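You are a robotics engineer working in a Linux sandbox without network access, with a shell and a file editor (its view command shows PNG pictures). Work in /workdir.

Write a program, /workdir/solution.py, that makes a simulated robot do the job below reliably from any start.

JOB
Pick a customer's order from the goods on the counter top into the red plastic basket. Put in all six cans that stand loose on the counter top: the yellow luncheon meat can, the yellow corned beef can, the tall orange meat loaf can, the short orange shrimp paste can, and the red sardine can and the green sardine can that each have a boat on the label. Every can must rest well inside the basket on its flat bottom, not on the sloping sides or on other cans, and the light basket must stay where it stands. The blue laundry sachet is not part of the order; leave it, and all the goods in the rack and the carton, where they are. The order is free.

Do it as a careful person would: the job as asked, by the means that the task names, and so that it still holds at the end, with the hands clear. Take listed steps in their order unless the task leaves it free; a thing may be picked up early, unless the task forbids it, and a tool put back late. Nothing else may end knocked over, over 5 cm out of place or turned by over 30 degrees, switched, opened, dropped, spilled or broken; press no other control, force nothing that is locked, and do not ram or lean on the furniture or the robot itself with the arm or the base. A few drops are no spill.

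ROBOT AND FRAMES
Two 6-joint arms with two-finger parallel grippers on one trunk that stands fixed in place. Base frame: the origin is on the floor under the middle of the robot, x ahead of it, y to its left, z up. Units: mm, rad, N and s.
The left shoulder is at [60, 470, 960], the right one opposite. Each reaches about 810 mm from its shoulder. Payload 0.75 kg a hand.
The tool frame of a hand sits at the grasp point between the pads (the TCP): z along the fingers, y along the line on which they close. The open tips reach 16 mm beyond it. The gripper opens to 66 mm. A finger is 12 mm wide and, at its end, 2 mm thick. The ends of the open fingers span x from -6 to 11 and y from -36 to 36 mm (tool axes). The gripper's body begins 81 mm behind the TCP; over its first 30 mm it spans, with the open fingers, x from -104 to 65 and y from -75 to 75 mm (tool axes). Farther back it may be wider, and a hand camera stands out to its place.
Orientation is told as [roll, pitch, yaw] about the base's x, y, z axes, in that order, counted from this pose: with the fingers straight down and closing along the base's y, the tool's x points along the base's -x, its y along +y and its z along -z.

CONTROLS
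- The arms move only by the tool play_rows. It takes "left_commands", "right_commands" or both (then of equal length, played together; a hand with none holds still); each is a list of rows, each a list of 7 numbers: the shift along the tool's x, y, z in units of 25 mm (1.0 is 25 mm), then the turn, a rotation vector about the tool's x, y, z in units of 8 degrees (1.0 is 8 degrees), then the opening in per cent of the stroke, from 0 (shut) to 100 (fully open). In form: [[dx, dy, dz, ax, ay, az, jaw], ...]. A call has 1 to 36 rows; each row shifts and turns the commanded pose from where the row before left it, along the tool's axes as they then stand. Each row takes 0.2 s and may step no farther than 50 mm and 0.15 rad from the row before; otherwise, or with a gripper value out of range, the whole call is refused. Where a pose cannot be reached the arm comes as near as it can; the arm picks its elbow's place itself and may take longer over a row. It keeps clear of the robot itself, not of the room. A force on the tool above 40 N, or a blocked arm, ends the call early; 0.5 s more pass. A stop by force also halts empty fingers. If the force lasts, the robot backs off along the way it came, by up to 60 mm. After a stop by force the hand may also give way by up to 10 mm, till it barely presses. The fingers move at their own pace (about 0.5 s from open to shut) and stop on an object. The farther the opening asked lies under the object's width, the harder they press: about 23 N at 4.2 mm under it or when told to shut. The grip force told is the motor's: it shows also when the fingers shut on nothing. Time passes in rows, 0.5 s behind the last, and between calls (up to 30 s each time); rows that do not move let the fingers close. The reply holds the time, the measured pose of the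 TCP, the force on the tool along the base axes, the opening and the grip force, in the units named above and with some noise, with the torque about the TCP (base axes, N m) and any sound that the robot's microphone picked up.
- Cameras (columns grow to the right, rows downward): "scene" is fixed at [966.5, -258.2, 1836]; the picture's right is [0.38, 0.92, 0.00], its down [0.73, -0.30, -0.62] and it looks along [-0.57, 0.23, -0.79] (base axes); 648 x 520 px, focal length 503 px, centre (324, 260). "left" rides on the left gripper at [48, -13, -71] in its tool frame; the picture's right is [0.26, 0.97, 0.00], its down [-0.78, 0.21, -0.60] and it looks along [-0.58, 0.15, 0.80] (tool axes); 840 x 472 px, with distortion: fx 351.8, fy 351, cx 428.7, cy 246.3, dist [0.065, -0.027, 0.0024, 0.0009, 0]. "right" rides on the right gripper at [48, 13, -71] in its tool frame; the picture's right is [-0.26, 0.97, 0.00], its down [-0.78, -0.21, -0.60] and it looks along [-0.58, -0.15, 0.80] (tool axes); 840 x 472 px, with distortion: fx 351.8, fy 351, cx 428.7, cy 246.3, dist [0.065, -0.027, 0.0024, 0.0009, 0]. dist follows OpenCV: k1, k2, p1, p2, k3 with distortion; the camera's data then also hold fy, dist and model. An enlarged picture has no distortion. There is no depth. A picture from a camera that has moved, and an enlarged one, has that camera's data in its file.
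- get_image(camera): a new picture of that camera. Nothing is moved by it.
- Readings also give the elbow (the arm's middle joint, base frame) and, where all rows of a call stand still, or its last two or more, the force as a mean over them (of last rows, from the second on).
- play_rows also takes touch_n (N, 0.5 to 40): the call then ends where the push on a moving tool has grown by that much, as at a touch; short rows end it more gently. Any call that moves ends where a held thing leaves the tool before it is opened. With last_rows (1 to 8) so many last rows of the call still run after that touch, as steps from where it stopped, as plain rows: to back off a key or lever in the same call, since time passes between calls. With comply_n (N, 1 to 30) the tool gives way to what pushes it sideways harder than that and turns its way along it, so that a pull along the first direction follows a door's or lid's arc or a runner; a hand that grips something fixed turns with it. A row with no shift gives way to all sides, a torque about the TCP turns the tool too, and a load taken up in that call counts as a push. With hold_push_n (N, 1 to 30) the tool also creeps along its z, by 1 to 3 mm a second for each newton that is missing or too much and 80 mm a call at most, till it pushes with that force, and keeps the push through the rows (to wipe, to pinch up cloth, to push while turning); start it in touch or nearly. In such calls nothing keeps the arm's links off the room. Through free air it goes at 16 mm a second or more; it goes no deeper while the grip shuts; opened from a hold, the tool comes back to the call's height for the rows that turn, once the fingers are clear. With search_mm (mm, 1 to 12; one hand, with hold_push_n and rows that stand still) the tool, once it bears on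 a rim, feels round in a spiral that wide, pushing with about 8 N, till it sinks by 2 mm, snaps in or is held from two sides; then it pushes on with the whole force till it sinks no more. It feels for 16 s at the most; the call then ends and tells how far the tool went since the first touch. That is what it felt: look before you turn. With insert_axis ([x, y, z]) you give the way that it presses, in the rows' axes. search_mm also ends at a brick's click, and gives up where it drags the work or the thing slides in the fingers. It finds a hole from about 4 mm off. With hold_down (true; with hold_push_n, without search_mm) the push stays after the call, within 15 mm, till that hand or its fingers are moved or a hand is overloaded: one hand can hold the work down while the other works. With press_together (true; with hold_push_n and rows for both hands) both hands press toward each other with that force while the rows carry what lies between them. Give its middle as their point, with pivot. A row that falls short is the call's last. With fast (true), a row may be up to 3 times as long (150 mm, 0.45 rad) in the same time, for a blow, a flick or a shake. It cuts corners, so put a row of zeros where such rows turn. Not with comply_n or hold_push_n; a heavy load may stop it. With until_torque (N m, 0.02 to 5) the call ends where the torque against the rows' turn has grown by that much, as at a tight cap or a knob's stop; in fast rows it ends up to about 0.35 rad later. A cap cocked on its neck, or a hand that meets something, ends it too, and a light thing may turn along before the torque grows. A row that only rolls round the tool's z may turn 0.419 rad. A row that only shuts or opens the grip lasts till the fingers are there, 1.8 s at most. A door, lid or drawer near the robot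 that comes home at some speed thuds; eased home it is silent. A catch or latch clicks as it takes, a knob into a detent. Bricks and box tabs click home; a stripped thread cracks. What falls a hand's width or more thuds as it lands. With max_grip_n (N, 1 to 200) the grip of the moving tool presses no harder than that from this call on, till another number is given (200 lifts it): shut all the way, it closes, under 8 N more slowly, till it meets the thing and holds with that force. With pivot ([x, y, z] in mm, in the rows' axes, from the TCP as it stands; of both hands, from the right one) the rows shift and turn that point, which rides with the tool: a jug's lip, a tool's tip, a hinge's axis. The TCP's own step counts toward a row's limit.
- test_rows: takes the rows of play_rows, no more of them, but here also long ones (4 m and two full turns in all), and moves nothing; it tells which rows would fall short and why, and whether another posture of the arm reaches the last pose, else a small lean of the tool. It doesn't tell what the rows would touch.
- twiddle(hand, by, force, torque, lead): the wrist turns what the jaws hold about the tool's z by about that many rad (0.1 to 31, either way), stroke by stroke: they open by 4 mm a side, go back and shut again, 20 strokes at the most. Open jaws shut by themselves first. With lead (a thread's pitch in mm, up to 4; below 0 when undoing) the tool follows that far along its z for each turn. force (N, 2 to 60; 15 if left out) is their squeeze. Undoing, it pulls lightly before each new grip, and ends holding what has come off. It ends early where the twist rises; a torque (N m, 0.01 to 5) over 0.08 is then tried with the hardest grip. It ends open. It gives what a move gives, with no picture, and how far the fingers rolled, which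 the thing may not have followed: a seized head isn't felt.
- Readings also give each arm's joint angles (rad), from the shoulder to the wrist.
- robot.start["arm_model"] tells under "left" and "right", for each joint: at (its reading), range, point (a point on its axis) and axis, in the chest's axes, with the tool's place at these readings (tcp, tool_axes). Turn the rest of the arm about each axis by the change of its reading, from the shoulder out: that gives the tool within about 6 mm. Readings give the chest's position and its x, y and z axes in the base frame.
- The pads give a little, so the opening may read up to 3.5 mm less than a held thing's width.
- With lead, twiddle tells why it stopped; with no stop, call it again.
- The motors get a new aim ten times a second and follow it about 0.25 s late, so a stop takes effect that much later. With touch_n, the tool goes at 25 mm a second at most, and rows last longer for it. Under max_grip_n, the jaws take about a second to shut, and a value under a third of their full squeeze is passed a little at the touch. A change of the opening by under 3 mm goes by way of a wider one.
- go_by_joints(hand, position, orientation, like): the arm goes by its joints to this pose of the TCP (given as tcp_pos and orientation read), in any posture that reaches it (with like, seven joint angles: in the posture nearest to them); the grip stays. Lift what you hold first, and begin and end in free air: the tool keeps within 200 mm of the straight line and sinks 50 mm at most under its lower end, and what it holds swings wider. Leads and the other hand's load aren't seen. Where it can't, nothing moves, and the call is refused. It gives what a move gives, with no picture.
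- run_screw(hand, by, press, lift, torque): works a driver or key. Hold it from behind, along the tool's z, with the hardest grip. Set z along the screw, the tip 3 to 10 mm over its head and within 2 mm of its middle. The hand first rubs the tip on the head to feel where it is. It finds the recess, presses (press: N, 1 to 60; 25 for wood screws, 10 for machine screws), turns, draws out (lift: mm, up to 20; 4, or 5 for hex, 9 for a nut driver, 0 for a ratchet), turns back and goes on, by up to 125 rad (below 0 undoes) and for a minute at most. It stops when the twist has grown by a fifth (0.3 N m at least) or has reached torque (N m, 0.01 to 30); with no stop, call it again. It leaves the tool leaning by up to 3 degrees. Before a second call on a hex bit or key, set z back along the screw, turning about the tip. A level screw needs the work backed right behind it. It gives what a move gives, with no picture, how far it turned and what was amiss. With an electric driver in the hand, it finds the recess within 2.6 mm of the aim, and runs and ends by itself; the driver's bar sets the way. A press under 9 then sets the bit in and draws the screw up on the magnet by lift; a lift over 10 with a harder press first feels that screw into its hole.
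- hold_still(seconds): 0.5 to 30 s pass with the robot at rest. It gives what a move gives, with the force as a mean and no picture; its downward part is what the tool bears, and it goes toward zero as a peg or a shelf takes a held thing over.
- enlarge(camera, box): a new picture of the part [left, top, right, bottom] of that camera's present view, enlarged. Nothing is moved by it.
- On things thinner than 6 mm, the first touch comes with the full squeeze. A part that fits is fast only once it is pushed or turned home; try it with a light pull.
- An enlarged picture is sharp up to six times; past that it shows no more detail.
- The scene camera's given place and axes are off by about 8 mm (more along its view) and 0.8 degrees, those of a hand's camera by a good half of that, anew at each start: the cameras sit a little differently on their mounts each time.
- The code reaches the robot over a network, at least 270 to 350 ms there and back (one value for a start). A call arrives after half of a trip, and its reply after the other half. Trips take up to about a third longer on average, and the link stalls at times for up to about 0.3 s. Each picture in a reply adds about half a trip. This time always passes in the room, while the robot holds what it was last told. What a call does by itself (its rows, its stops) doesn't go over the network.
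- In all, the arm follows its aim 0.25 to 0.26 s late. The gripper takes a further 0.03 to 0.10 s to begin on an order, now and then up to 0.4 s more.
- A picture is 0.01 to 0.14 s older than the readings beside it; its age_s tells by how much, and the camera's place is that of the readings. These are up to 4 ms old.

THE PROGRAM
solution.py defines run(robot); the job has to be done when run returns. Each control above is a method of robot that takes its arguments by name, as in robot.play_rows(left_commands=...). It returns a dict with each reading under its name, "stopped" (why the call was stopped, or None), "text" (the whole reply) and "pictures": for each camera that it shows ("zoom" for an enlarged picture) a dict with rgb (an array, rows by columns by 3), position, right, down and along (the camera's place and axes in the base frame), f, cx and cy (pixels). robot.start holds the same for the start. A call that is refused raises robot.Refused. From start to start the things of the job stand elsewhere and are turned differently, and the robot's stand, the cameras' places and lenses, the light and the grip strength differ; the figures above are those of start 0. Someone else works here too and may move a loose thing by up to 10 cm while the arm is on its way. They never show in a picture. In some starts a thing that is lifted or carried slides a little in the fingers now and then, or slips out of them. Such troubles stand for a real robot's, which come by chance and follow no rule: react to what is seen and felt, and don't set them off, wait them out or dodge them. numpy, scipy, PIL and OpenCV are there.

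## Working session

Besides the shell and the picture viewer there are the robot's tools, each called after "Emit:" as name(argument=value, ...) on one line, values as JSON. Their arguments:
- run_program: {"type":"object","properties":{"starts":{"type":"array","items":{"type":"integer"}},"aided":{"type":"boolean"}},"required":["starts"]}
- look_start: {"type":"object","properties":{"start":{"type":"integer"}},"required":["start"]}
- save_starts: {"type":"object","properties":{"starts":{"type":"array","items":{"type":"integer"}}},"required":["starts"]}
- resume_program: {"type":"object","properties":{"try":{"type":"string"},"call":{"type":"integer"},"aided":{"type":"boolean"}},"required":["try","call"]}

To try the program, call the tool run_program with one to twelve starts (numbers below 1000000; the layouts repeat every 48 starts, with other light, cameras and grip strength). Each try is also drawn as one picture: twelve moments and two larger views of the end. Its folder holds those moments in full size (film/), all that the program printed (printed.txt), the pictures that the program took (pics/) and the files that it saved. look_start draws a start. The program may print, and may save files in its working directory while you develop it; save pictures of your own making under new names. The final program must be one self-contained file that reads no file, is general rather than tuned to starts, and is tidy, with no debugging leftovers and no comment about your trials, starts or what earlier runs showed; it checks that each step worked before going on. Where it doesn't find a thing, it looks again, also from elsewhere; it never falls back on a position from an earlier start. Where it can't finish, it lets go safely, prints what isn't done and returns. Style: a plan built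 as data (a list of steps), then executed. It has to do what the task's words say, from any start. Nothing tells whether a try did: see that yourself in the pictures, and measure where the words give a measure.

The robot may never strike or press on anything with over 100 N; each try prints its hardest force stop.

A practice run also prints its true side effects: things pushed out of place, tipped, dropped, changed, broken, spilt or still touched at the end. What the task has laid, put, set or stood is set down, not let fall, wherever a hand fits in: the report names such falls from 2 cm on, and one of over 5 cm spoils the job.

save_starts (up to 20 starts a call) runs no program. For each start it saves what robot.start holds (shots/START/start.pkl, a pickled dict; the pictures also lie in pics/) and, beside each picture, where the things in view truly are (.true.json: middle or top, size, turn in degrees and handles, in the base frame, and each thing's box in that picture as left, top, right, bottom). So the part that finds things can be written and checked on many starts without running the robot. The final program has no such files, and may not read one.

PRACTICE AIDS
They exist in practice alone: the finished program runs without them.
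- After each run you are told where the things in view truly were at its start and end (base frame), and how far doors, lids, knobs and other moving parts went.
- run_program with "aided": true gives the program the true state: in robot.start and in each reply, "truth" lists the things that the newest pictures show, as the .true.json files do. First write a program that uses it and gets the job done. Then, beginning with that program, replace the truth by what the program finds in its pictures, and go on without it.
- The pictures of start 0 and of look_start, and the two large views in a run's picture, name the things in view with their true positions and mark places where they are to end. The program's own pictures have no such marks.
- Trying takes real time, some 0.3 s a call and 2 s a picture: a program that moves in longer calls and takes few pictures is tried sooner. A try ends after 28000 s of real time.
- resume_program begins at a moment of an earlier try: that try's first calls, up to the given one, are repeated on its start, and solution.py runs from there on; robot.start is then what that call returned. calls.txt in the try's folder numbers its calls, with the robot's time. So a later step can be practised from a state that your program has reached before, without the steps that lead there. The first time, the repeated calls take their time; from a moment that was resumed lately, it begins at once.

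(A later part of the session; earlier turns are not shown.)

```bash
cd /workdir && cat src/p3a_view.py src/p3b_find.py
```

```text
# ---------------------------------------------------------------- pictures

BLURS = np.array([0.6, 1.2, 2.4, 4.8, 9.6])

COUNTER_RGB = (0.62, 0.55, 0.46)
COUNTER_SAMPLES = grid(np.arange(400, 700, 15), np.arange(-450, 600, 15), [COUNTER_Z])

# Least and greatest hue in degrees, least and greatest saturation, least brightness.
COLOURS = {"yellow": (33, 60, 0.56, 2, 0.25), "orange": (14, 28, 0.48, 2, 0.2), "red": (-15, 12, 0.48, 2, 0.1),
           "green": (85, 185, 0.16, 2, 0.04), "card": (24, 34, 0.42, 0.6, 0.15), "blue": (195, 235, 0.5, 2, 0.1),
           "bare": (22, 44, 0.12, 0.42, 0.2)}


def step(x):
    return np.clip(x + 0.5, 0, 1)


class View:
    """A picture with its camera, and maps of its edges and colours."""

    def __init__(self, picture):
        self.position = np.array(picture["position"], float)
        self.axes = Rotation.from_matrix([picture[k] for k in ("right", "down", "along")]).as_matrix()
        f, cx, cy = (picture[k] for k in ("f", "cx", "cy"))
        self.lens = np.array([[f, 0, cx], [0, picture.get("fy", f), cy], [0, 0, 1]])
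        rgb = np.asarray(picture["rgb"], np.float32) / 255
        if "dist" in picture:
            maps = cv2.initUndistortRectifyMap(self.lens, np.array(picture["dist"], float), None, self.lens,
                                               rgb.shape[1::-1], cv2.CV_32FC1)
            rgb = cv2.remap(rgb, *maps, cv2.INTER_LINEAR, borderMode=cv2.BORDER_REPLICATE)
        self.maps = {("rgb", 0): cv2.GaussianBlur(rgb, (0, 0), 0.7)}
        self.rgb = self.balanced()
        lab = cv2.cvtColor(self.rgb, cv2.COLOR_RGB2Lab) * np.float32([1, 1.5, 1.5])
        squared = ((cv2.Scharr(lab, -1, 1, 0) + 1j * cv2.Scharr(lab, -1, 0, 1)) ** 2).sum(-1) / 16
        self.slopes = np.dstack([squared.real, squared.imag]).astype(np.float32)     # with doubled angles
        strength = np.sqrt(length(self.slopes)) + 1e-6
        self.maps["edge", 0] = self.slopes / (strength * (cv2.GaussianBlur(strength, (0, 0), 3) * 2 + 14))[..., None]
        hue, saturation, value = cv2.split(cv2.cvtColor(self.rgb, cv2.COLOR_RGB2HSV))
        hue = (hue + 60) % 360 - 60
        for name, (first, last, low, high, bright) in COLOURS.items():
            self.maps[name, 0] = (step(np.minimum(hue - first, last - hue) / 3) * step(value / bright - 1)
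                                  * step(np.minimum(saturation - low, high - saturation) / 0.1))
        self.maps["dark", 0] = step((0.3 - value) / 0.3)
        self.maps["robot", 0] = np.float32((value < 0.42) & (saturation < 0.2))
        self.maps["open", 0] = np.ones_like(value)

    def balanced(self):
        """The picture with the camera's colour cast taken out, judged by the bare counter."""
        rgb = self.sample("rgb", self.pixels(COUNTER_SAMPLES), 0)
        bare = rgb[(rgb.min(1) > 0.55 * rgb.max(1)) & (rgb.max(1) > 0.35) & (rgb[:, 0] > rgb[:, 2])]
        gain = COUNTER_RGB / np.median(bare, 0) if len(bare) > 40 else 1
        return self.maps["rgb", 0] * np.float32(gain)

    def carry(self, turn, shift):
        """Turns the camera about the origin, then shifts it."""
        self.position, self.axes = turn @ self.position + shift, self.axes @ turn.T

    def levelling(self):
        """The turn of the camera that brings the room's straight edges onto the base's axes."""
        mean, total = (cv2.GaussianBlur(m, (0, 0), 2.5) for m in (self.slopes, length(self.slopes)))
        curved = np.uint8(self.maps["robot", 0] + self.maps["red", 0] > 0.3)
        curved[[0, -1]] = curved[:, [0, -1]] = 1
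        rows, columns = np.nonzero((length(mean) > 0.93 * total) & (length(self.slopes) > 60)
                                   & (cv2.dilate(curved, np.ones((11, 11))) == 0))
        across = heading(np.arctan2(*mean[rows, columns].T[::-1]) / 2)
        planes = unit(np.c_[across, -dot(across, np.c_[columns, rows])] @ self.lens @ self.axes)
        vector = np.zeros(3)
        for slack in np.radians(np.geomspace(5, 0.7, 14)):
            normals = planes @ rotation(vector).T
            nearest = np.eye(3)[abs(normals).argmin(1)]
            miss, slope = dot(normals, nearest), np.cross(normals, nearest)
            weighted = slope.T / (1 + (miss / slack) ** 2) ** 2
            vector -= np.linalg.solve(weighted @ slope + 0.1 * np.eye(3), weighted @ miss)
        return rotation(vector)

    def ignore(self, corners):
        """Blanks out something that is in the way, given its corners."""
        pixels = self.pixels(corners)
        hull = cv2.convexHull(np.int32(np.c_[pixels.real, pixels.imag]))
        for name in ("edge", "open"):
            cv2.fillConvexPoly(self.maps[name, 0], hull, (0, 0))
            cv2.polylines(self.maps[name, 0], [hull], True, (0, 0), 9)

    def scale(self, point):
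        """Pixels to the millimetre at a point."""
        return self.lens[0, 0] / length(point - self.position)

    def pixels(self, points):
        """Picture places as complex numbers, column + row j."""
        seen = (points - self.position[..., None, :]) @ np.swapaxes(self.lens @ self.axes, -1, -2)
        return (seen[..., 0] + 1j * seen[..., 1]) / np.maximum(seen[..., 2], 1e-3)

    def sample(self, name, pixels, blur):
        if (name, blur) not in self.maps:
            self.maps[name, blur] = cv2.GaussianBlur(self.maps[name, 0], (0, 0), blur)
        flat = pixels.reshape(-1, pixels.shape[-1]).astype(np.complex64)
        values = np.concatenate([cv2.remap(self.maps[name, blur], part.real, part.imag, cv2.INTER_LINEAR)
                                 for part in np.array_split(flat, len(flat) // 30000 + 1)])
        return values.reshape(pixels.shape + values.shape[2:])

    def colour(self, name, points, blur):
        """The share of the points that show a colour."""
        return self.sample(name, self.pixels(points), blur).mean(-1)

    def edge(self, curve, blur):
        """How well a curve follows an edge: about 1 on a clear one, about 0 on bare or busy ground."""
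        pixels = self.pixels(curve)
        edges = self.sample("edge", (pixels[..., 1:] + pixels[..., :-1]) / 2, blur)
        along = np.exp(2j * np.angle(np.diff(pixels)))
        return -(edges[..., 0] * along.real + edges[..., 1] * along.imag).mean(-1) * np.hypot(1, blur / 1.2)


def blur_for(doubt):
    return BLURS[abs(np.log(BLURS / (0.3 * doubt))).argmin()]


def fit(score, guess, spread, pixels_per_mm, rng, rounds=14, count=400):
    """Climbs to the best score from about a guess; returns the figures found and their score.

    The pictures are blurred at first to match the doubt in the first figures, which are places.
    """
    mean, spread = np.array(guess, float), np.array(spread, float)
    cover, best, best_score = np.diag(spread ** 2), mean, -np.inf
    for _ in range(rounds):
        blur = blur_for(pixels_per_mm * np.sqrt(np.diag(cover)[:2].mean()))
        tries = np.vstack([best, rng.multivariate_normal(mean, cover, count)])
        order = np.argsort(0.01 * (((tries - guess) / spread) ** 2).sum(-1) - score(tries, blur))
        elite, best = tries[order[:count // 12]], tries[order[0]]
        mean, cover = elite.mean(0), 0.2 * cover + 0.8 * np.cov(elite.T)
    return best, float(score(best[None], BLURS[0])[0])


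def best_fit(repeats, *problem, **options):
    return max((fit(*problem, **options) for _ in range(repeats)), key=lambda found: found[1])


def peaks(score, guesses, spread, pixels_per_mm, rng, count):
    """Climbs from the best few of many guesses, taking only one from each neighbourhood."""
    if not len(guesses):
        return []
    blur = blur_for(2 * spread[0] * pixels_per_mm)
    values = np.concatenate([score(part, blur) for part in np.array_split(guesses, len(guesses) // 4000 + 1)])
    found = []
    while len(found) < count and values.max() > -np.inf:
        guess = guesses[values.argmax()]
        found.append(fit(score, guess, spread, pixels_per_mm, rng, rounds=8, count=150))
        values[length(guesses[:, :2] - guess[:2]) < 6 * spread[0]] = -np.inf
    return sorted(found, key=lambda peak: -peak[1])


class CanShape:
    """Curves on cans with these lid centres and axes, measured from the end that a camera faces."""

    def __init__(self, view, lid, axis, height):
        over = dot(view.position - lid, axis)[..., None]
        toward = view.position - lid - over * axis
        self.flipped, self.open = over < -height, (over > 0) | (over < -height)
        self.end, self.axis = lid - self.flipped * height * axis, np.where(self.flipped, -axis, axis)
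        self.height, self.front = height, unit(toward)
        self.side = np.cross(self.axis, self.front)
        self.half = np.arccos(np.minimum(CAN_R / length(toward), 0.95))[..., None]

    def points(self, angle, depth, radius=CAN_R - 0.4):
        angle, depth = np.broadcast_arrays(angle, depth)
        return (self.end[..., None, :] - depth[..., None] * self.axis[..., None, :]
                + radius * (np.cos(angle)[..., None] * self.front[..., None, :]
                            + np.sin(angle)[..., None] * self.side[..., None, :]))

    def near_arc(self, depth):
        return self.points(self.half * np.linspace(-1, 1, 13), depth)

    def crest(self, beyond=0.0):
        """The outline of the nearer end against what lies behind it."""
        along = np.linspace(-1, 1, 19)
        angle = np.where(self.open, np.pi + (np.pi - self.half) * along, self.half * along)
        return self.points(angle, 0.5 - 0.5 * beyond, CAN_R - 0.4 + beyond)

    def flank(self, sign, beyond=0.0):
        return self.points(sign * self.half, np.linspace(4, self.height - 4, 11), CAN_R - 0.8 + beyond)

    def label(self):
        across, down = grid(np.linspace(-0.85, 0.85, 7), np.linspace(0.15, 0.9, 5)).T
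        return self.points(self.half * across, self.height * down)

    def face(self, radius, count=12):
        return self.points(np.linspace(0, 2 * np.pi, count), 2.0, radius)

    def along_outline(self, measure):
        """The weighted mean of some measure over the curves that show as edges."""
        return (0.26 * measure(self.crest()) + 0.2 * measure(self.near_arc(3.5))
                + 0.14 * measure(self.near_arc(self.height - 0.5))
                + 0.2 * measure(self.flank(-1)) + 0.2 * measure(self.flank(1)))

    def tab_sides(self):
        """The long sides of a pull tab on the nearer end, at every turn and a few heights."""
        x = np.linspace(-8, 19, 14)
        y = np.interp(x, (0, 11, 20), (8.4, 6.3, 2.3))
        turn, depth, aside = grid(np.radians(np.arange(0, 360, 5)), np.arange(0.5, 4), (-1.5, 0, 1.5)).T[..., None]
        return [self.points(turn + sign * np.arctan2(y, x), depth, np.hypot(x, y)[:, None])
                + aside[..., None] * self.side for sign in (-1, 1)]


# ---------------------------------------------------------------- finding things

GLIMPSED, SEEN, SURE = 0.38, 0.5, 0.62      # the least scores of a can
MIDDLE = np.array([450, 50, RIM_Z])


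@dataclass
class Sighting:
    can: Can
    score: float
    view: View

    def clashes(self, other):
        """Whether the two cannot both be true."""
        a, b = (line(can.foot, can.lid, 7)[2:5] for can in (self.can, other.can))
        lids = self.view.pixels(np.array([self.can.lid, other.can.lid]))
        return (length(a[:, None, :2] - b[:, :2]).min() < 2 * CAN_R - 10
                or self.view is other.view and abs(lids[0] - lids[1]) < 15 * self.view.scale(self.can.lid))


def finger_edges(opening, reach):
    """For either finger, the ends of its outline's edges in the tool frame: (finger, edge, end, xyz)."""
    far, near, outer = np.array([[-1.7, 0, 16], [7.8, 0, 16], [7.8, 3, 16]]) + (0, opening / 2, 0)
    edges = np.array([(far, near), (far, far + np.multiply((-0.347, 0.093, -1), reach)),
                      (outer, outer + np.multiply((0.22, 0.377, -1), reach))])
    return np.array([edges * (1, side, 1) for side in (-1, 1)])


def finger_score(view, shift, blur):
    """How well the open fingers' outline fits a view in the tool frame, if the camera sits off by a shift."""
    total = 0
    for side, edges in zip((-1, 1), finger_edges(STROKE, 30)):
        for ends, inward in zip(edges, ((0, 0, -2), (2, 0, 0), (-1.4, -1.4 * side, 0))):
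            curve = line(*ends, 13) - shift[:, None]
            total += (view.edge(curve, blur) + view.colour("dark", curve + inward, blur)
                      - view.colour("dark", curve - inward, blur)) / 6
    return total


def counter_grid(spacing, *more):
    return grid(np.arange(230, 760, spacing), np.arange(-580, 780, spacing), *more)


def basket_score(view, pose, blur):
    """How well a basket's outline parts red from the rest. A fourth figure in the pose raises it."""
    rise = pose[..., 3:].sum(-1, keepdims=True)
    rings = [at_height(oval(pose[..., :3], axes, 90), z + rise) for axes, z in
             ((RIM_AXES, RIM_Z - RIM_R), (HANDLE_AXES, HANDLE_Z - RIM_R), (np.add(FLOOR_AXES, 1), COUNTER_Z + 2))]
    rim, handle, foot = (view.pixels(ring) for ring in rings)
    outward = 1j * np.exp(1j * np.angle(np.roll(rim, -1, -1) - np.roll(rim, 1, -1)))
    depth = ((rings[0] - view.position[..., None, :]) * view.axes[..., None, 2, :]).sum(-1)
    raised = np.maximum(((handle - rim) / outward).real * (np.arange(90) >= 45), 0)
    outline = rim + outward * np.maximum(raised + RIM_R * view.lens[0, 0] / depth, ((foot - rim) / outward).real)
    inside, outside = (view.sample("red", outline + side * (1 + blur) * outward, blur) for side in (-1, 1))
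    return (inside - outside).mean(-1)


def find_basket(view, height_doubt, rng):
    """The basket's pose and its seeming height over the counter, or None."""
    guesses = counter_grid(12, np.arange(0, np.pi, np.pi / 10), [0])
    guesses = guesses[view.colour("red", at_height(oval(guesses[:, :3], RIM_AXES, 12), RIM_Z), BLURS[2]) > 0.4]
    if not len(guesses):
        return None
    score, scale = partial(basket_score, view), view.scale(np.r_[guesses[0, :2], RIM_Z])
    rough, _ = peaks(score, guesses, (10, 10, 0.2, height_doubt), scale, rng, 2)[0]
    pose, value = max((fit(score, rough + (0, 0, turn, 0), (6, 6, 0.1, height_doubt), scale, rng, rounds=20)
                       for turn in (0, np.pi) * 2), key=lambda found: found[1])
    return pose if value > 0.4 else None


def carton_score(view, xy, blur):
    """How well a carton's flaps fit the brown in a view."""
    (x, y), total = CARTON_HALF, 0
    flaps = [[(-x, s * y, 100), (x, s * y, 100), (x, s * (y + SIDE_FLAP), 92), (-x, s * (y + SIDE_FLAP), 92)] for s in (-1, 1)]
    flaps.append([(-x, -y, 100), (-x, y, 100), (-x - FRONT_FLAP, y, 14), (-x - FRONT_FLAP, -y, 14)])
    for corners, weight in zip(np.array(flaps, float), (1.5, 0.5, 0.5)):
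        origin = at_height(xy, COUNTER_Z)[:, None]
        for k in range(4):
            side = origin + line(corners[k - 1], corners[k], 15)
            inward = corners[(k + 1) % 4] - corners[k]
            inward *= 5 / length(inward)
            total += weight / 4 * (view.edge(side, blur) + view.colour("card", side + inward, blur)
                                   - view.colour("card", side - inward, blur))
            total += weight / 8 * view.colour("card", side + 5 * inward, blur)
    return total


def find_carton(views, rng):
    def score(xy, blur):
        return sum(carton_score(view, xy, blur) for view in views)

    guesses = grid(np.arange(600, 900, 8), np.arange(150, 700, 8))
    xy, value = peaks(score, guesses, (6, 6), views[0].scale(np.array([700, 300, CARTON_Z])), rng, 3)[0]
    return xy if value > 0.9 else None


def find_sachet(view):
    spots = grid(np.arange(450, 800, 5), np.arange(-350, 500, 5))
    blue = view.colour("blue", at_height(oval(at_height(spots, 0), 18, 8), COUNTER_Z + 5), BLURS[2])
    return spots[blue > 0.8 * blue.max()].mean(0) if blue.max() > 0.4 else None


def label_score(view, can):
    """A bonus where a can's side has the colour of its kind and its lid has not, else a penalty."""
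    shape = CanShape(view, can.lid, can.axis, can.height)
    side, lid = (view.colour(can.colour, points, BLURS[0]) for points in (shape.label(), shape.face(17)))
    return 0.5 * np.minimum(side, 0.15) + 0.4 * np.minimum(side, 0.45) - 0.4 * lid - 0.1


def can_score(view, can, blur):
    return CanShape(view, can.lid, can.axis, can.height).along_outline(partial(view.edge, blur=blur))


def lid_score(view, can, blur):
    return view.edge(CanShape(view, can.lid, can.axis, can.height).face(CAN_R - 0.4, 40), blur)


def shows(view, can, colour):
    """The share of a can's place in the picture that has some colour."""
    shape = CanShape(view, can.lid, can.axis, can.height)
    return view.colour(colour, shape.face(15) if can.in_basket else shape.label(), BLURS[0])


def ends_are_right(view, lid, axis, height):
    """Whether the pull tab is at the end taken for the lid; None where neither end shows well."""
    shape = CanShape(view, lid, axis, height)
    if dot(unit(view.position - shape.end), shape.axis) < 0.3 or view.colour("open", shape.face(15), 0) < 0.9:
        return None
    has_tab = sum(view.edge(side, BLURS[0]) for side in shape.tab_sides()).max() > 0.48
    return has_tab != shape.flipped.item()


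def known_cans(view, scene, kinds, rng):
    """Sightings of the scene's cans about where they should be. Of packed ones only the lids show."""
    for can in (can for can in scene.cans if can.kind in kinds):
        def at(pose):
            return replace(can, xy=pose[..., :2], lying=None if can.upright else pose[..., 2])

        def score(poses, blur):
            return (lid_score if can.packed else can_score)(view, at(poses), blur)

        pose, value = best_fit(3, score, np.r_[can.xy, can.lying or 0], (4, 4, 0.1), view.scale(can.lid), rng,
                               rounds=9, count=150)
        if not can.packed:
            yield Sighting(at(pose), value + label_score(view, at(pose)) + 0.1, view)
        elif value > 0.38 and length(pose[:2] - can.xy) > 8:
            inside = depth_inside(scene.basket, FLOOR_AXES, pose[:2]) > CAN_R - 2
            yield Sighting(replace(at(pose), packed=inside), value + 0.2, view)
        else:
            hidden = can.top < RIM_Z and shows(view, can, "red") < 0.85
            yield Sighting(can, max(value + 0.25, hidden * (SURE + 0.01)), view)


def zones(view, scene):
    """The places in a view where a can may be: (on the counter, False) and (in the basket, True)."""
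    spots = counter_grid(4)
    spots = spots[view.sample("open", view.pixels(at_height(spots, COUNTER_Z + CAN_R)[:, None]), 0)[:, 0] > 0]
    if scene.carton is not None:
        spots = spots[(abs(spots - scene.carton) > np.add(CARTON_HALF, 15)).any(1)]
    depth = depth_inside(scene.basket, RIM_AXES, spots)
    return (spots[depth < -12], False), (spots[depth > CAN_R], True)


def standing_cans(view, scene, kinds, rng):
    for (spots, in_basket), alike in product(zones(view, scene), (kinds - {"short"}, kinds & {"short"})):
        def score(xy, blur):
            return can_score(view, Can(min(alike), xy, in_basket), blur)

        for xy, value in peaks(score, spots, (3, 3), view.scale(MIDDLE), rng, 14 - 7 * in_basket) if alike else ():
            for can in (Can(kind, xy, in_basket) for kind in sorted(alike)):
                yield Sighting(can, value + label_score(view, can), view)


def lying_cans(view, scene, kinds, rng):
    """Where no end shows, the foot is taken to be the end nearer to where the can toppled."""
    for (spots, in_basket), kind in product(zones(view, scene), sorted(kinds)):
        def score(poses, blur):
            can = Can(kind, poses[:, :2], in_basket, poses[:, 2])
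            return can_score(view, can, blur) + label_score(view, can)

        if len(spots):
            middles = at_height(oval(spots, 20, 8), COUNTER_Z + CAN_R)
            spots = spots[view.colour(Can(kind, spots).colour, middles, BLURS[2]) > 0.15]
        guesses = np.vstack([at_height(spots, turn) for turn in np.arange(0, np.pi, np.pi / 14)])
        for pose, value in peaks(score, guesses, (3, 3, 0.12), view.scale(MIDDLE), rng, 6):
            can = Can(kind, pose[:2], in_basket, pose[2])
            right = ends_are_right(view, can.lid, can.axis, can.height)
            can.ends_known = right is not None
            if right is None:
                ways = [can.xy - old.xy for old in scene.cans if old.kind == kind and not old.packed]
                right = dot(min(ways, key=length, default=0), heading(can.lying)) >= 0
            can.lying += 0 if right else np.pi
            yield Sighting(can, value - 0.08, view)


def choose(sightings, least):
    """The best sightings that do not clash and that the order has room for."""
    chosen = []
    for new in sorted(sightings, key=lambda sighting: -sighting.score):
        if (new.score > least and new.can.kind in lacking(old.can for old in chosen)
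                and not any(new.clashes(old) for old in chosen)):
            chosen.append(new)
    return chosen


def pinpoint(view, can, lid, axis, doubt, sway, rng):
    """The lid and the axis of a can close by, from a guess at both, and the clearness of its outline.

    A seam or the rim's inner edge can pass for the outline, so what lies just beyond it counts too.
    """
    guess, spread, scale = np.r_[lid, axis], np.r_[doubt, sway], view.scale(lid)

    def score(tries, blur):
        shape = CanShape(view, tries[:, :3], unit(tries[:, 3:]), can.height)
        beyond = sum(view.colour(can.colour, shape.flank(sign, 1.5 + blur / scale), blur) for sign in (-1, 1))
        beyond += view.edge(shape.crest(1.2), BLURS[0]) * (blur < scale / 2)
        return (shape.along_outline(partial(view.edge, blur=blur)) - 0.1 * beyond
                - 0.012 * (((tries - guess) / spread) ** 2).sum(-1))

    fine = np.minimum(spread, np.repeat((2.0, 0.06), 3))
    rough = peaks(score, guess + spread * rng.normal(size=(5000, 6)), fine, scale, rng, 4)[0][0]
    best, _ = best_fit(3, score, rough, fine, scale, rng, rounds=10, count=250)
    shape = CanShape(view, best[:3], unit(best[3:]), can.height)
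    edges, shown = (shape.along_outline(partial(measure, blur=BLURS[0]))
                    for measure in (view.edge, partial(view.colour, "open")))
    return best[:3], unit(best[3:]), edges / max(shown, 0.5)
```

```bash
cd /workdir && cat src/p3c_eyes.py src/p4_arm.py
```

```text
class Eyes:
    """Takes the pictures, and keeps what is known of how the cameras truly sit."""

    def __init__(self, robot, arms, rng):
        self.robot, self.rng = robot, rng
        self.shift = np.zeros(3)                                # of the scene camera
        self.drift = {hand: np.zeros(3) for hand in HANDS}      # from surveyed places to an arm's readings
        self.mounts = {}
        for hand, arm in arms.items():
            view = View(robot.start["pictures"][hand])
            tcp, axes = read_pose(robot.start, hand)
            view.carry(axes.T, -tcp @ axes)
            shift, _ = best_fit(3, partial(finger_score, view), np.zeros(3), (6, 6, 6), 3.5, rng)
            self.mounts[hand] = view.position + shift, view.axes

    def scene_view(self, sharp=True):
        """The scene camera's view; a sharp one is put together from its enlarged quarters."""
        picture = self.robot.get_image(camera="scene")["pictures"]["scene"]
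        if sharp:
            whole = np.float32(picture["rgb"])
            high, wide = whole.shape[0] // 2, whole.shape[1] // 2
            rgb = np.zeros((4 * high, 4 * wide, 3), np.float32)
            for top, left in product((high, 0), (wide, 0)):
                picture = self.robot.enlarge(camera="scene", box=[left, top, left + wide, top + high])["pictures"]["zoom"]
                part = np.float32(picture["rgb"])
                gain = np.median((whole[top:top + high, left:left + wide] + 1) / (part[::2, ::2] + 1))
                rgb[2 * top:2 * (top + high), 2 * left:2 * (left + wide)] = part * gain
            picture = {**picture, "rgb": rgb}
        view = View(picture)
        view.position += self.shift
        return view

    def hand_view(self, arm):
        """A hand camera's view, placed by the arm's readings, with the fingers blanked out."""
        view = View(self.robot.get_image(camera=arm.hand)["pictures"][arm.hand])
        view.position, view.axes = self.mounts[arm.hand]
        for finger in finger_edges(arm.read("grip_width"), 62):
            view.ignore(finger.reshape(-1, 3))
        view.carry(arm.axes, arm.tcp)
        return view

    def level_view(self, arm):
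        """A hand's view from high up, levelled by the room's edges, and the turn that this took."""
        view = self.hand_view(arm)
        turn = view.levelling()
        view.carry(turn, arm.tcp - turn @ arm.tcp - self.drift[arm.hand])
        return view, turn

    def calibrate(self, arm, basket):
        """From a look at the basket, learns how far a hand is from where its readings put it."""
        view, turn = self.level_view(arm)
        pose, value = best_fit(3, partial(basket_score, view), np.r_[basket, 0], (9, 9, 0.05, 6),
                               view.scale(at_height(basket[:2], RIM_Z)), self.rng, rounds=18)
        if value < 0.35:
            raise NotThere(f"the {arm.hand} hand does not see the basket")
        arm.twist = arm.twist @ arm.axes.T @ turn @ arm.axes
        self.drift[arm.hand] += at_height(pose[:2] - basket[:2], 0)
        view.position -= np.r_[pose[:2] - basket[:2], pose[3]]
        return view

    def follow_basket(self, view, scene):
        """The scene with the basket, and what it holds, where a view shows it."""
        pose = find_basket(view, 0.5, self.rng)
        if pose is None:
            return scene
        turn = wrap(2 * (pose[2] - scene.basket[2])) / 2
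        if length(pose[:2] - scene.basket[:2]) < 7 and abs(turn) < 0.15:
            return scene
        cans = [replace(can, xy=pose[:2] + turned(can.xy - scene.basket[:2], turn)) if can.in_basket else can
                for can in scene.cans]
        return replace(scene, basket=pose[:3], cans=cans)

    def check_unmoved(self, scene):
        view = self.scene_view(sharp=False)
        if self.follow_basket(view, scene) is not scene:
            raise Trouble("the basket has been moved")
        for can in scene.cans:
            if not can.in_basket and shows(view, can, "bare") > 0.75:
                raise Trouble(f"the {can.kind} can has been moved")

    def locate(self, arm, can, lid, axis, doubt):
        """The lid and the axis of a can before an open hand. A can found to lie the other way is marked so."""
        view, sway = self.hand_view(arm), (0.03, 0.03, 0.001) if can.upright else (0.07, 0.07, 0.02)
        lid, axis, clearness = pinpoint(view, can, lid, axis, (doubt, doubt, 4), sway, self.rng)
        if clearness < 0.33:
            raise NotThere(f"the {arm.hand} hand does not see the {can.kind} can")
        if not can.upright and not can.ends_known:
            right = ends_are_right(view, lid, axis, can.height)
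            can.ends_known = right is not None
            if can.ends_known and not right:
                can.lying += np.pi
                raise Trouble(f"the {can.kind} can lies the other way round")
        return lid, axis

    def follow_load(self, arm, can):
        """Brings the held can's place in the fingers up to date, where it is clearly seen to have slid."""
        axis = arm.axes @ arm.load_axis
        lid, axis, clearness = pinpoint(self.hand_view(arm), can, arm.place + can.height * axis, axis,
                                        3 + 6 * abs(axis), 0.06 - 0.05 * abs(axis), self.rng)
        if clearness > 0.64 and length(lid - can.height * axis - arm.place) > 4:
            arm.bear(lid - can.height * axis, axis)


# ---------------------------------------------------------------- moving

def read_pose(reading, hand):
    turn = Rotation.from_euler("xyz", reading[f"{hand}_orientation"]).as_matrix()
    return np.array(reading[f"{hand}_tcp_pos"], float), turn @ tool_axes(0, 0)


class Arm:
    """Steers a point that rides with the tool: the TCP, or the foot of a held can.

    `pose` is the TCP and the tool angles last aimed at; `wish` holds those angles as they were
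    asked for, before any leaning out for reach.
    """

    def __init__(self, robot, hand):
        self.robot, self.hand, self.reading = robot, hand, robot.start
        self.twist = np.eye(3)          # from the tool's axes as read to the true ones
        self.point, self.load_axis = np.zeros(3), np.zeros(3)
        self.opening = STROKE
        self.start_afresh()

    def read(self, name):
        return np.array(self.reading[f"{self.hand}_{name}"], float)

    @property
    def tcp(self):
        return self.read("tcp_pos")

    @property
    def axes(self):
        return read_pose(self.reading, self.hand)[1] @ self.twist

    @property
    def place(self):
        """Where the steered point is, by the readings."""
        return self.tcp + self.axes @ self.point

    @property
    def aim(self):
        """Where the steered point is meant to be."""
        return self.pose[0] + tool_axes(*self.pose[1]) @ self.point

    @property
    def span(self):
        return length(posture(self.hand, *read_pose(self.reading, self.hand))[1])

    def holds(self):
        return self.opening == 0 and 2 * CAN_R - 8 < self.read("grip_width") < 2 * CAN_R + 4

    def bear(self, foot, axis):
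        """From now on steers the foot of a can, which the fingers keep midway between them."""
        self.point, self.load_axis = (foot - self.tcp) @ self.axes * (1, 0, 1), unit(axis @ self.axes * (1, 0, 1))

    def clear_z(self, angles):
        """The height of the steered point at which the hand and its load pass over everything."""
        axes = tool_axes(*angles)
        lowest = ((hand_points(STROKE, 9.0) - self.point) @ axes[2]).min() - 10
        return HOVER_Z + max(-lowest, CAN_R * length((axes @ self.load_axis)[:2]))

    def unwound(self, angles, place):
        ahead = bearing(self.hand, place)
        return np.r_[ahead + wrap(angles[0] - ahead), angles[1:]]

    def start_afresh(self):
        """Sets the command to the pose that is read, so that later rows start from a known one."""
        self.command, self.wish = read_pose(self.reading, self.hand), self.unwound(tool_angles(self.axes), self.tcp)
        self.pose, self.bends, self.lag = (self.tcp, self.wish), self.hinges(*self.command)[0], np.zeros(2)
        with suppress(self.robot.Refused):
            self.reading = self.robot.go_by_joints(
                hand=self.hand, position=self.tcp.tolist(), orientation=self.read("orientation").tolist(),
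                like=self.read("joint angles").tolist())

    def hinges(self, tcp, axes):
        """The angles of shoulder and elbow in a pose, the elbow's place and the axis of both."""
        elbow, wrist, side = posture(self.hand, tcp, axes)
        upper, fore = (np.arctan2(dot(np.cross(UP, link), side), link[2]) for link in (elbow, wrist - elbow))
        return np.array([upper, (fore - upper) % (2 * np.pi)]), SHOULDER[self.hand] + elbow, side

    def leaning_out(self, place, angles):
        """The pose that has the point at a place, leaning out no more than the reach needs."""
        yaw, tilt, roll = angles
        tilts = tilt + np.radians(np.arange(0, 25, 0.25)) * np.sign(np.cos(yaw - bearing(self.hand, place)) + tilt)
        axes = tool_axes(yaw, tilts, roll)
        tcps = place - axes @ self.point
        wrists = posture(self.hand, tcps, axes @ self.twist.T)[1]
        best = np.maximum(length(wrists), REACH).argmin()
        excess = max(length(wrists[best]) - REACH - 4, 0)
        return tcps[best] - excess * unit(wrists[best]), np.array([yaw, tilts[best], roll])

    def path(self, place, angles, speed):
        """Poses on the way to a place, one for each row. A long way is an arc round the shoulder."""
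        shoulder, start = SHOULDER[self.hand][:2], self.aim
        polar = [(length(end[:2] - shoulder), bearing(self.hand, end), end[2]) for end in (start, place)]
        far = length(np.subtract(*polar) * (1, max(polar)[0], 1))
        share = np.linspace(0, 1, int(max(far / (0.2 * speed), length(angles - self.wish) / 0.09)) + 2)[1:, None]
        share -= 0.5 * np.sin(2 * np.pi * share) / (2 * np.pi)
        out, way, z = (polar[0] + share * np.subtract(polar[1], polar[0])).T
        places = at_height(shoulder + out[:, None] * heading(way), z) if far > 130 else start + share * (place - start)
        return [self.leaning_out(*pose) for pose in zip(places, self.wish + share * (angles - self.wish))]

    def leading(self, tcp, angles):
        """The command for a pose. Shoulder and elbow trail theirs, by more when they lift."""
        axes = tool_axes(*angles) @ self.twist.T
        bends, elbow, side = self.hinges(tcp, axes)
        reach = length(tcp[:2] - SHOULDER[self.hand][:2]) / 1000
        least = np.array([0.003, 0.0]) + self.holds() * reach * np.array([0.012, 0.006])
        most = least + (0.007 + 0.06 * reach, 0.014)
        self.bends, self.lag = bends, np.clip(self.lag - 10 * (bends - self.bends), least, most)
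        for centre, lag in ((elbow, self.lag[1]), (SHOULDER[self.hand], self.lag[0])):
            lift = rotation(-lag * side)
            tcp, axes = centre + lift @ (tcp - centre), lift @ axes
        return tcp, axes

    def rows_to(self, pose):
        (tcp, axes), self.command, self.pose = self.command, self.leading(*pose), pose
        shift, turn = self.command[0] - tcp, Rotation.from_matrix(axes.T @ self.command[1]).as_rotvec()
        parts = int(max(length(shift) / 48, length(turn) / 0.145)) + 1
        return [np.r_[(axes @ rotation(turn * k / parts)).T @ shift / parts / 25, turn / parts / np.radians(8),
                      100 * self.opening / STROKE].tolist() for k in range(parts)]

    def play(self, poses):
        """Plays the poses as rows; returns why the arm stopped early, or None."""
        rows = [row for pose in poses for row in self.rows_to(pose)]
        for first in range(0, len(rows), 36):
            try:
                self.reading = self.robot.play_rows(**{f"{self.hand}_commands": rows[first:first + 36]})
                stopped = self.reading["stopped"] or next((key for key in self.reading if "out of reach" in key), None)
            except self.robot.Refused as refusal:
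                stopped = str(refusal)
            if stopped:
                self.start_afresh()
                return stopped
        return None

    def grip(self, opening):
        self.opening, self.point, self.load_axis = opening, np.zeros(3), np.zeros(3)
        if self.play([self.pose] * 2):
            self.play([self.pose] * 2)

    def go(self, place, angles=None, speed=150):
        """Moves the steered point. At full stretch friction alone can stop the arm, so there it goes on."""
        angles = self.wish if angles is None else self.unwound(angles, place)
        holding, nearest, patience = self.holds(), np.inf, 3
        while patience:
            poses, self.wish = self.path(place, angles, speed), angles
            stopped = self.play(poses)
            if holding and not self.holds():
                raise Trouble("the can slipped out of the fingers")
            gap = length(place - self.place) + 100 * length(angles - self.wish)
            if not stopped or gap < 10:
                self.wish = angles
                return
            patience = patience - (gap > nearest - 8) if self.span > REACH - 25 else 0
            nearest, speed = min(nearest, gap), min(speed, 60)
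        raise Stopped(f"the {self.hand} arm was stopped: {stopped}")

    def creep(self, place, angles=None, speed=45):
        """A short move near things, aimed off by what the arm missed last time."""
        self.go(place + np.clip(self.aim - self.place, -5, 5), angles, speed)

    def rise(self, z):
        """Straight up, till the readings show that height."""
        for _ in range(3):
            if self.place[2] < z - 6:
                self.go(self.aim + UP * (z - self.place[2]), speed=90)

    def overlook(self, point, z):
        """Holds the open hand at a height, with a point in the clear part of its camera's picture."""
        yaw, tilts = bearing(self.hand, point), np.arange(-0.3, 0.9, 0.02)
        axes = tool_axes(yaw, tilts)
        camera = axes @ CAMERA
        back = (z + camera[:, 2] - point[2]) * np.tan(tilts + 0.42)
        tcps = at_height(point[:2] - back[:, None] * heading(yaw) - camera[:, :2], z)
        cramped = dot(tcps[:, :2] - SHOULDER[self.hand][:2], heading(yaw)) < 215
        best = (abs(tilts - 0.3) + np.maximum(stretch(self.hand, tcps, axes) - REACH + 25, 0) + 100 * cramped).argmin()
        self.go(tcps[best], np.array([yaw, tilts[best], 0]), speed=220)

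    def park(self):
        """Up and aside, over the robot's own base and out of the scene camera's way."""
        self.rise(self.clear_z(self.wish) + 25)
        yaw = -1.45 if self.hand == "left" else 1.45
        self.go(np.r_[SHOULDER[self.hand][:2] + 215 * heading(yaw), PARK_Z], np.array([yaw, 0.1, 0]), speed=220)
        self.start_afresh()
```

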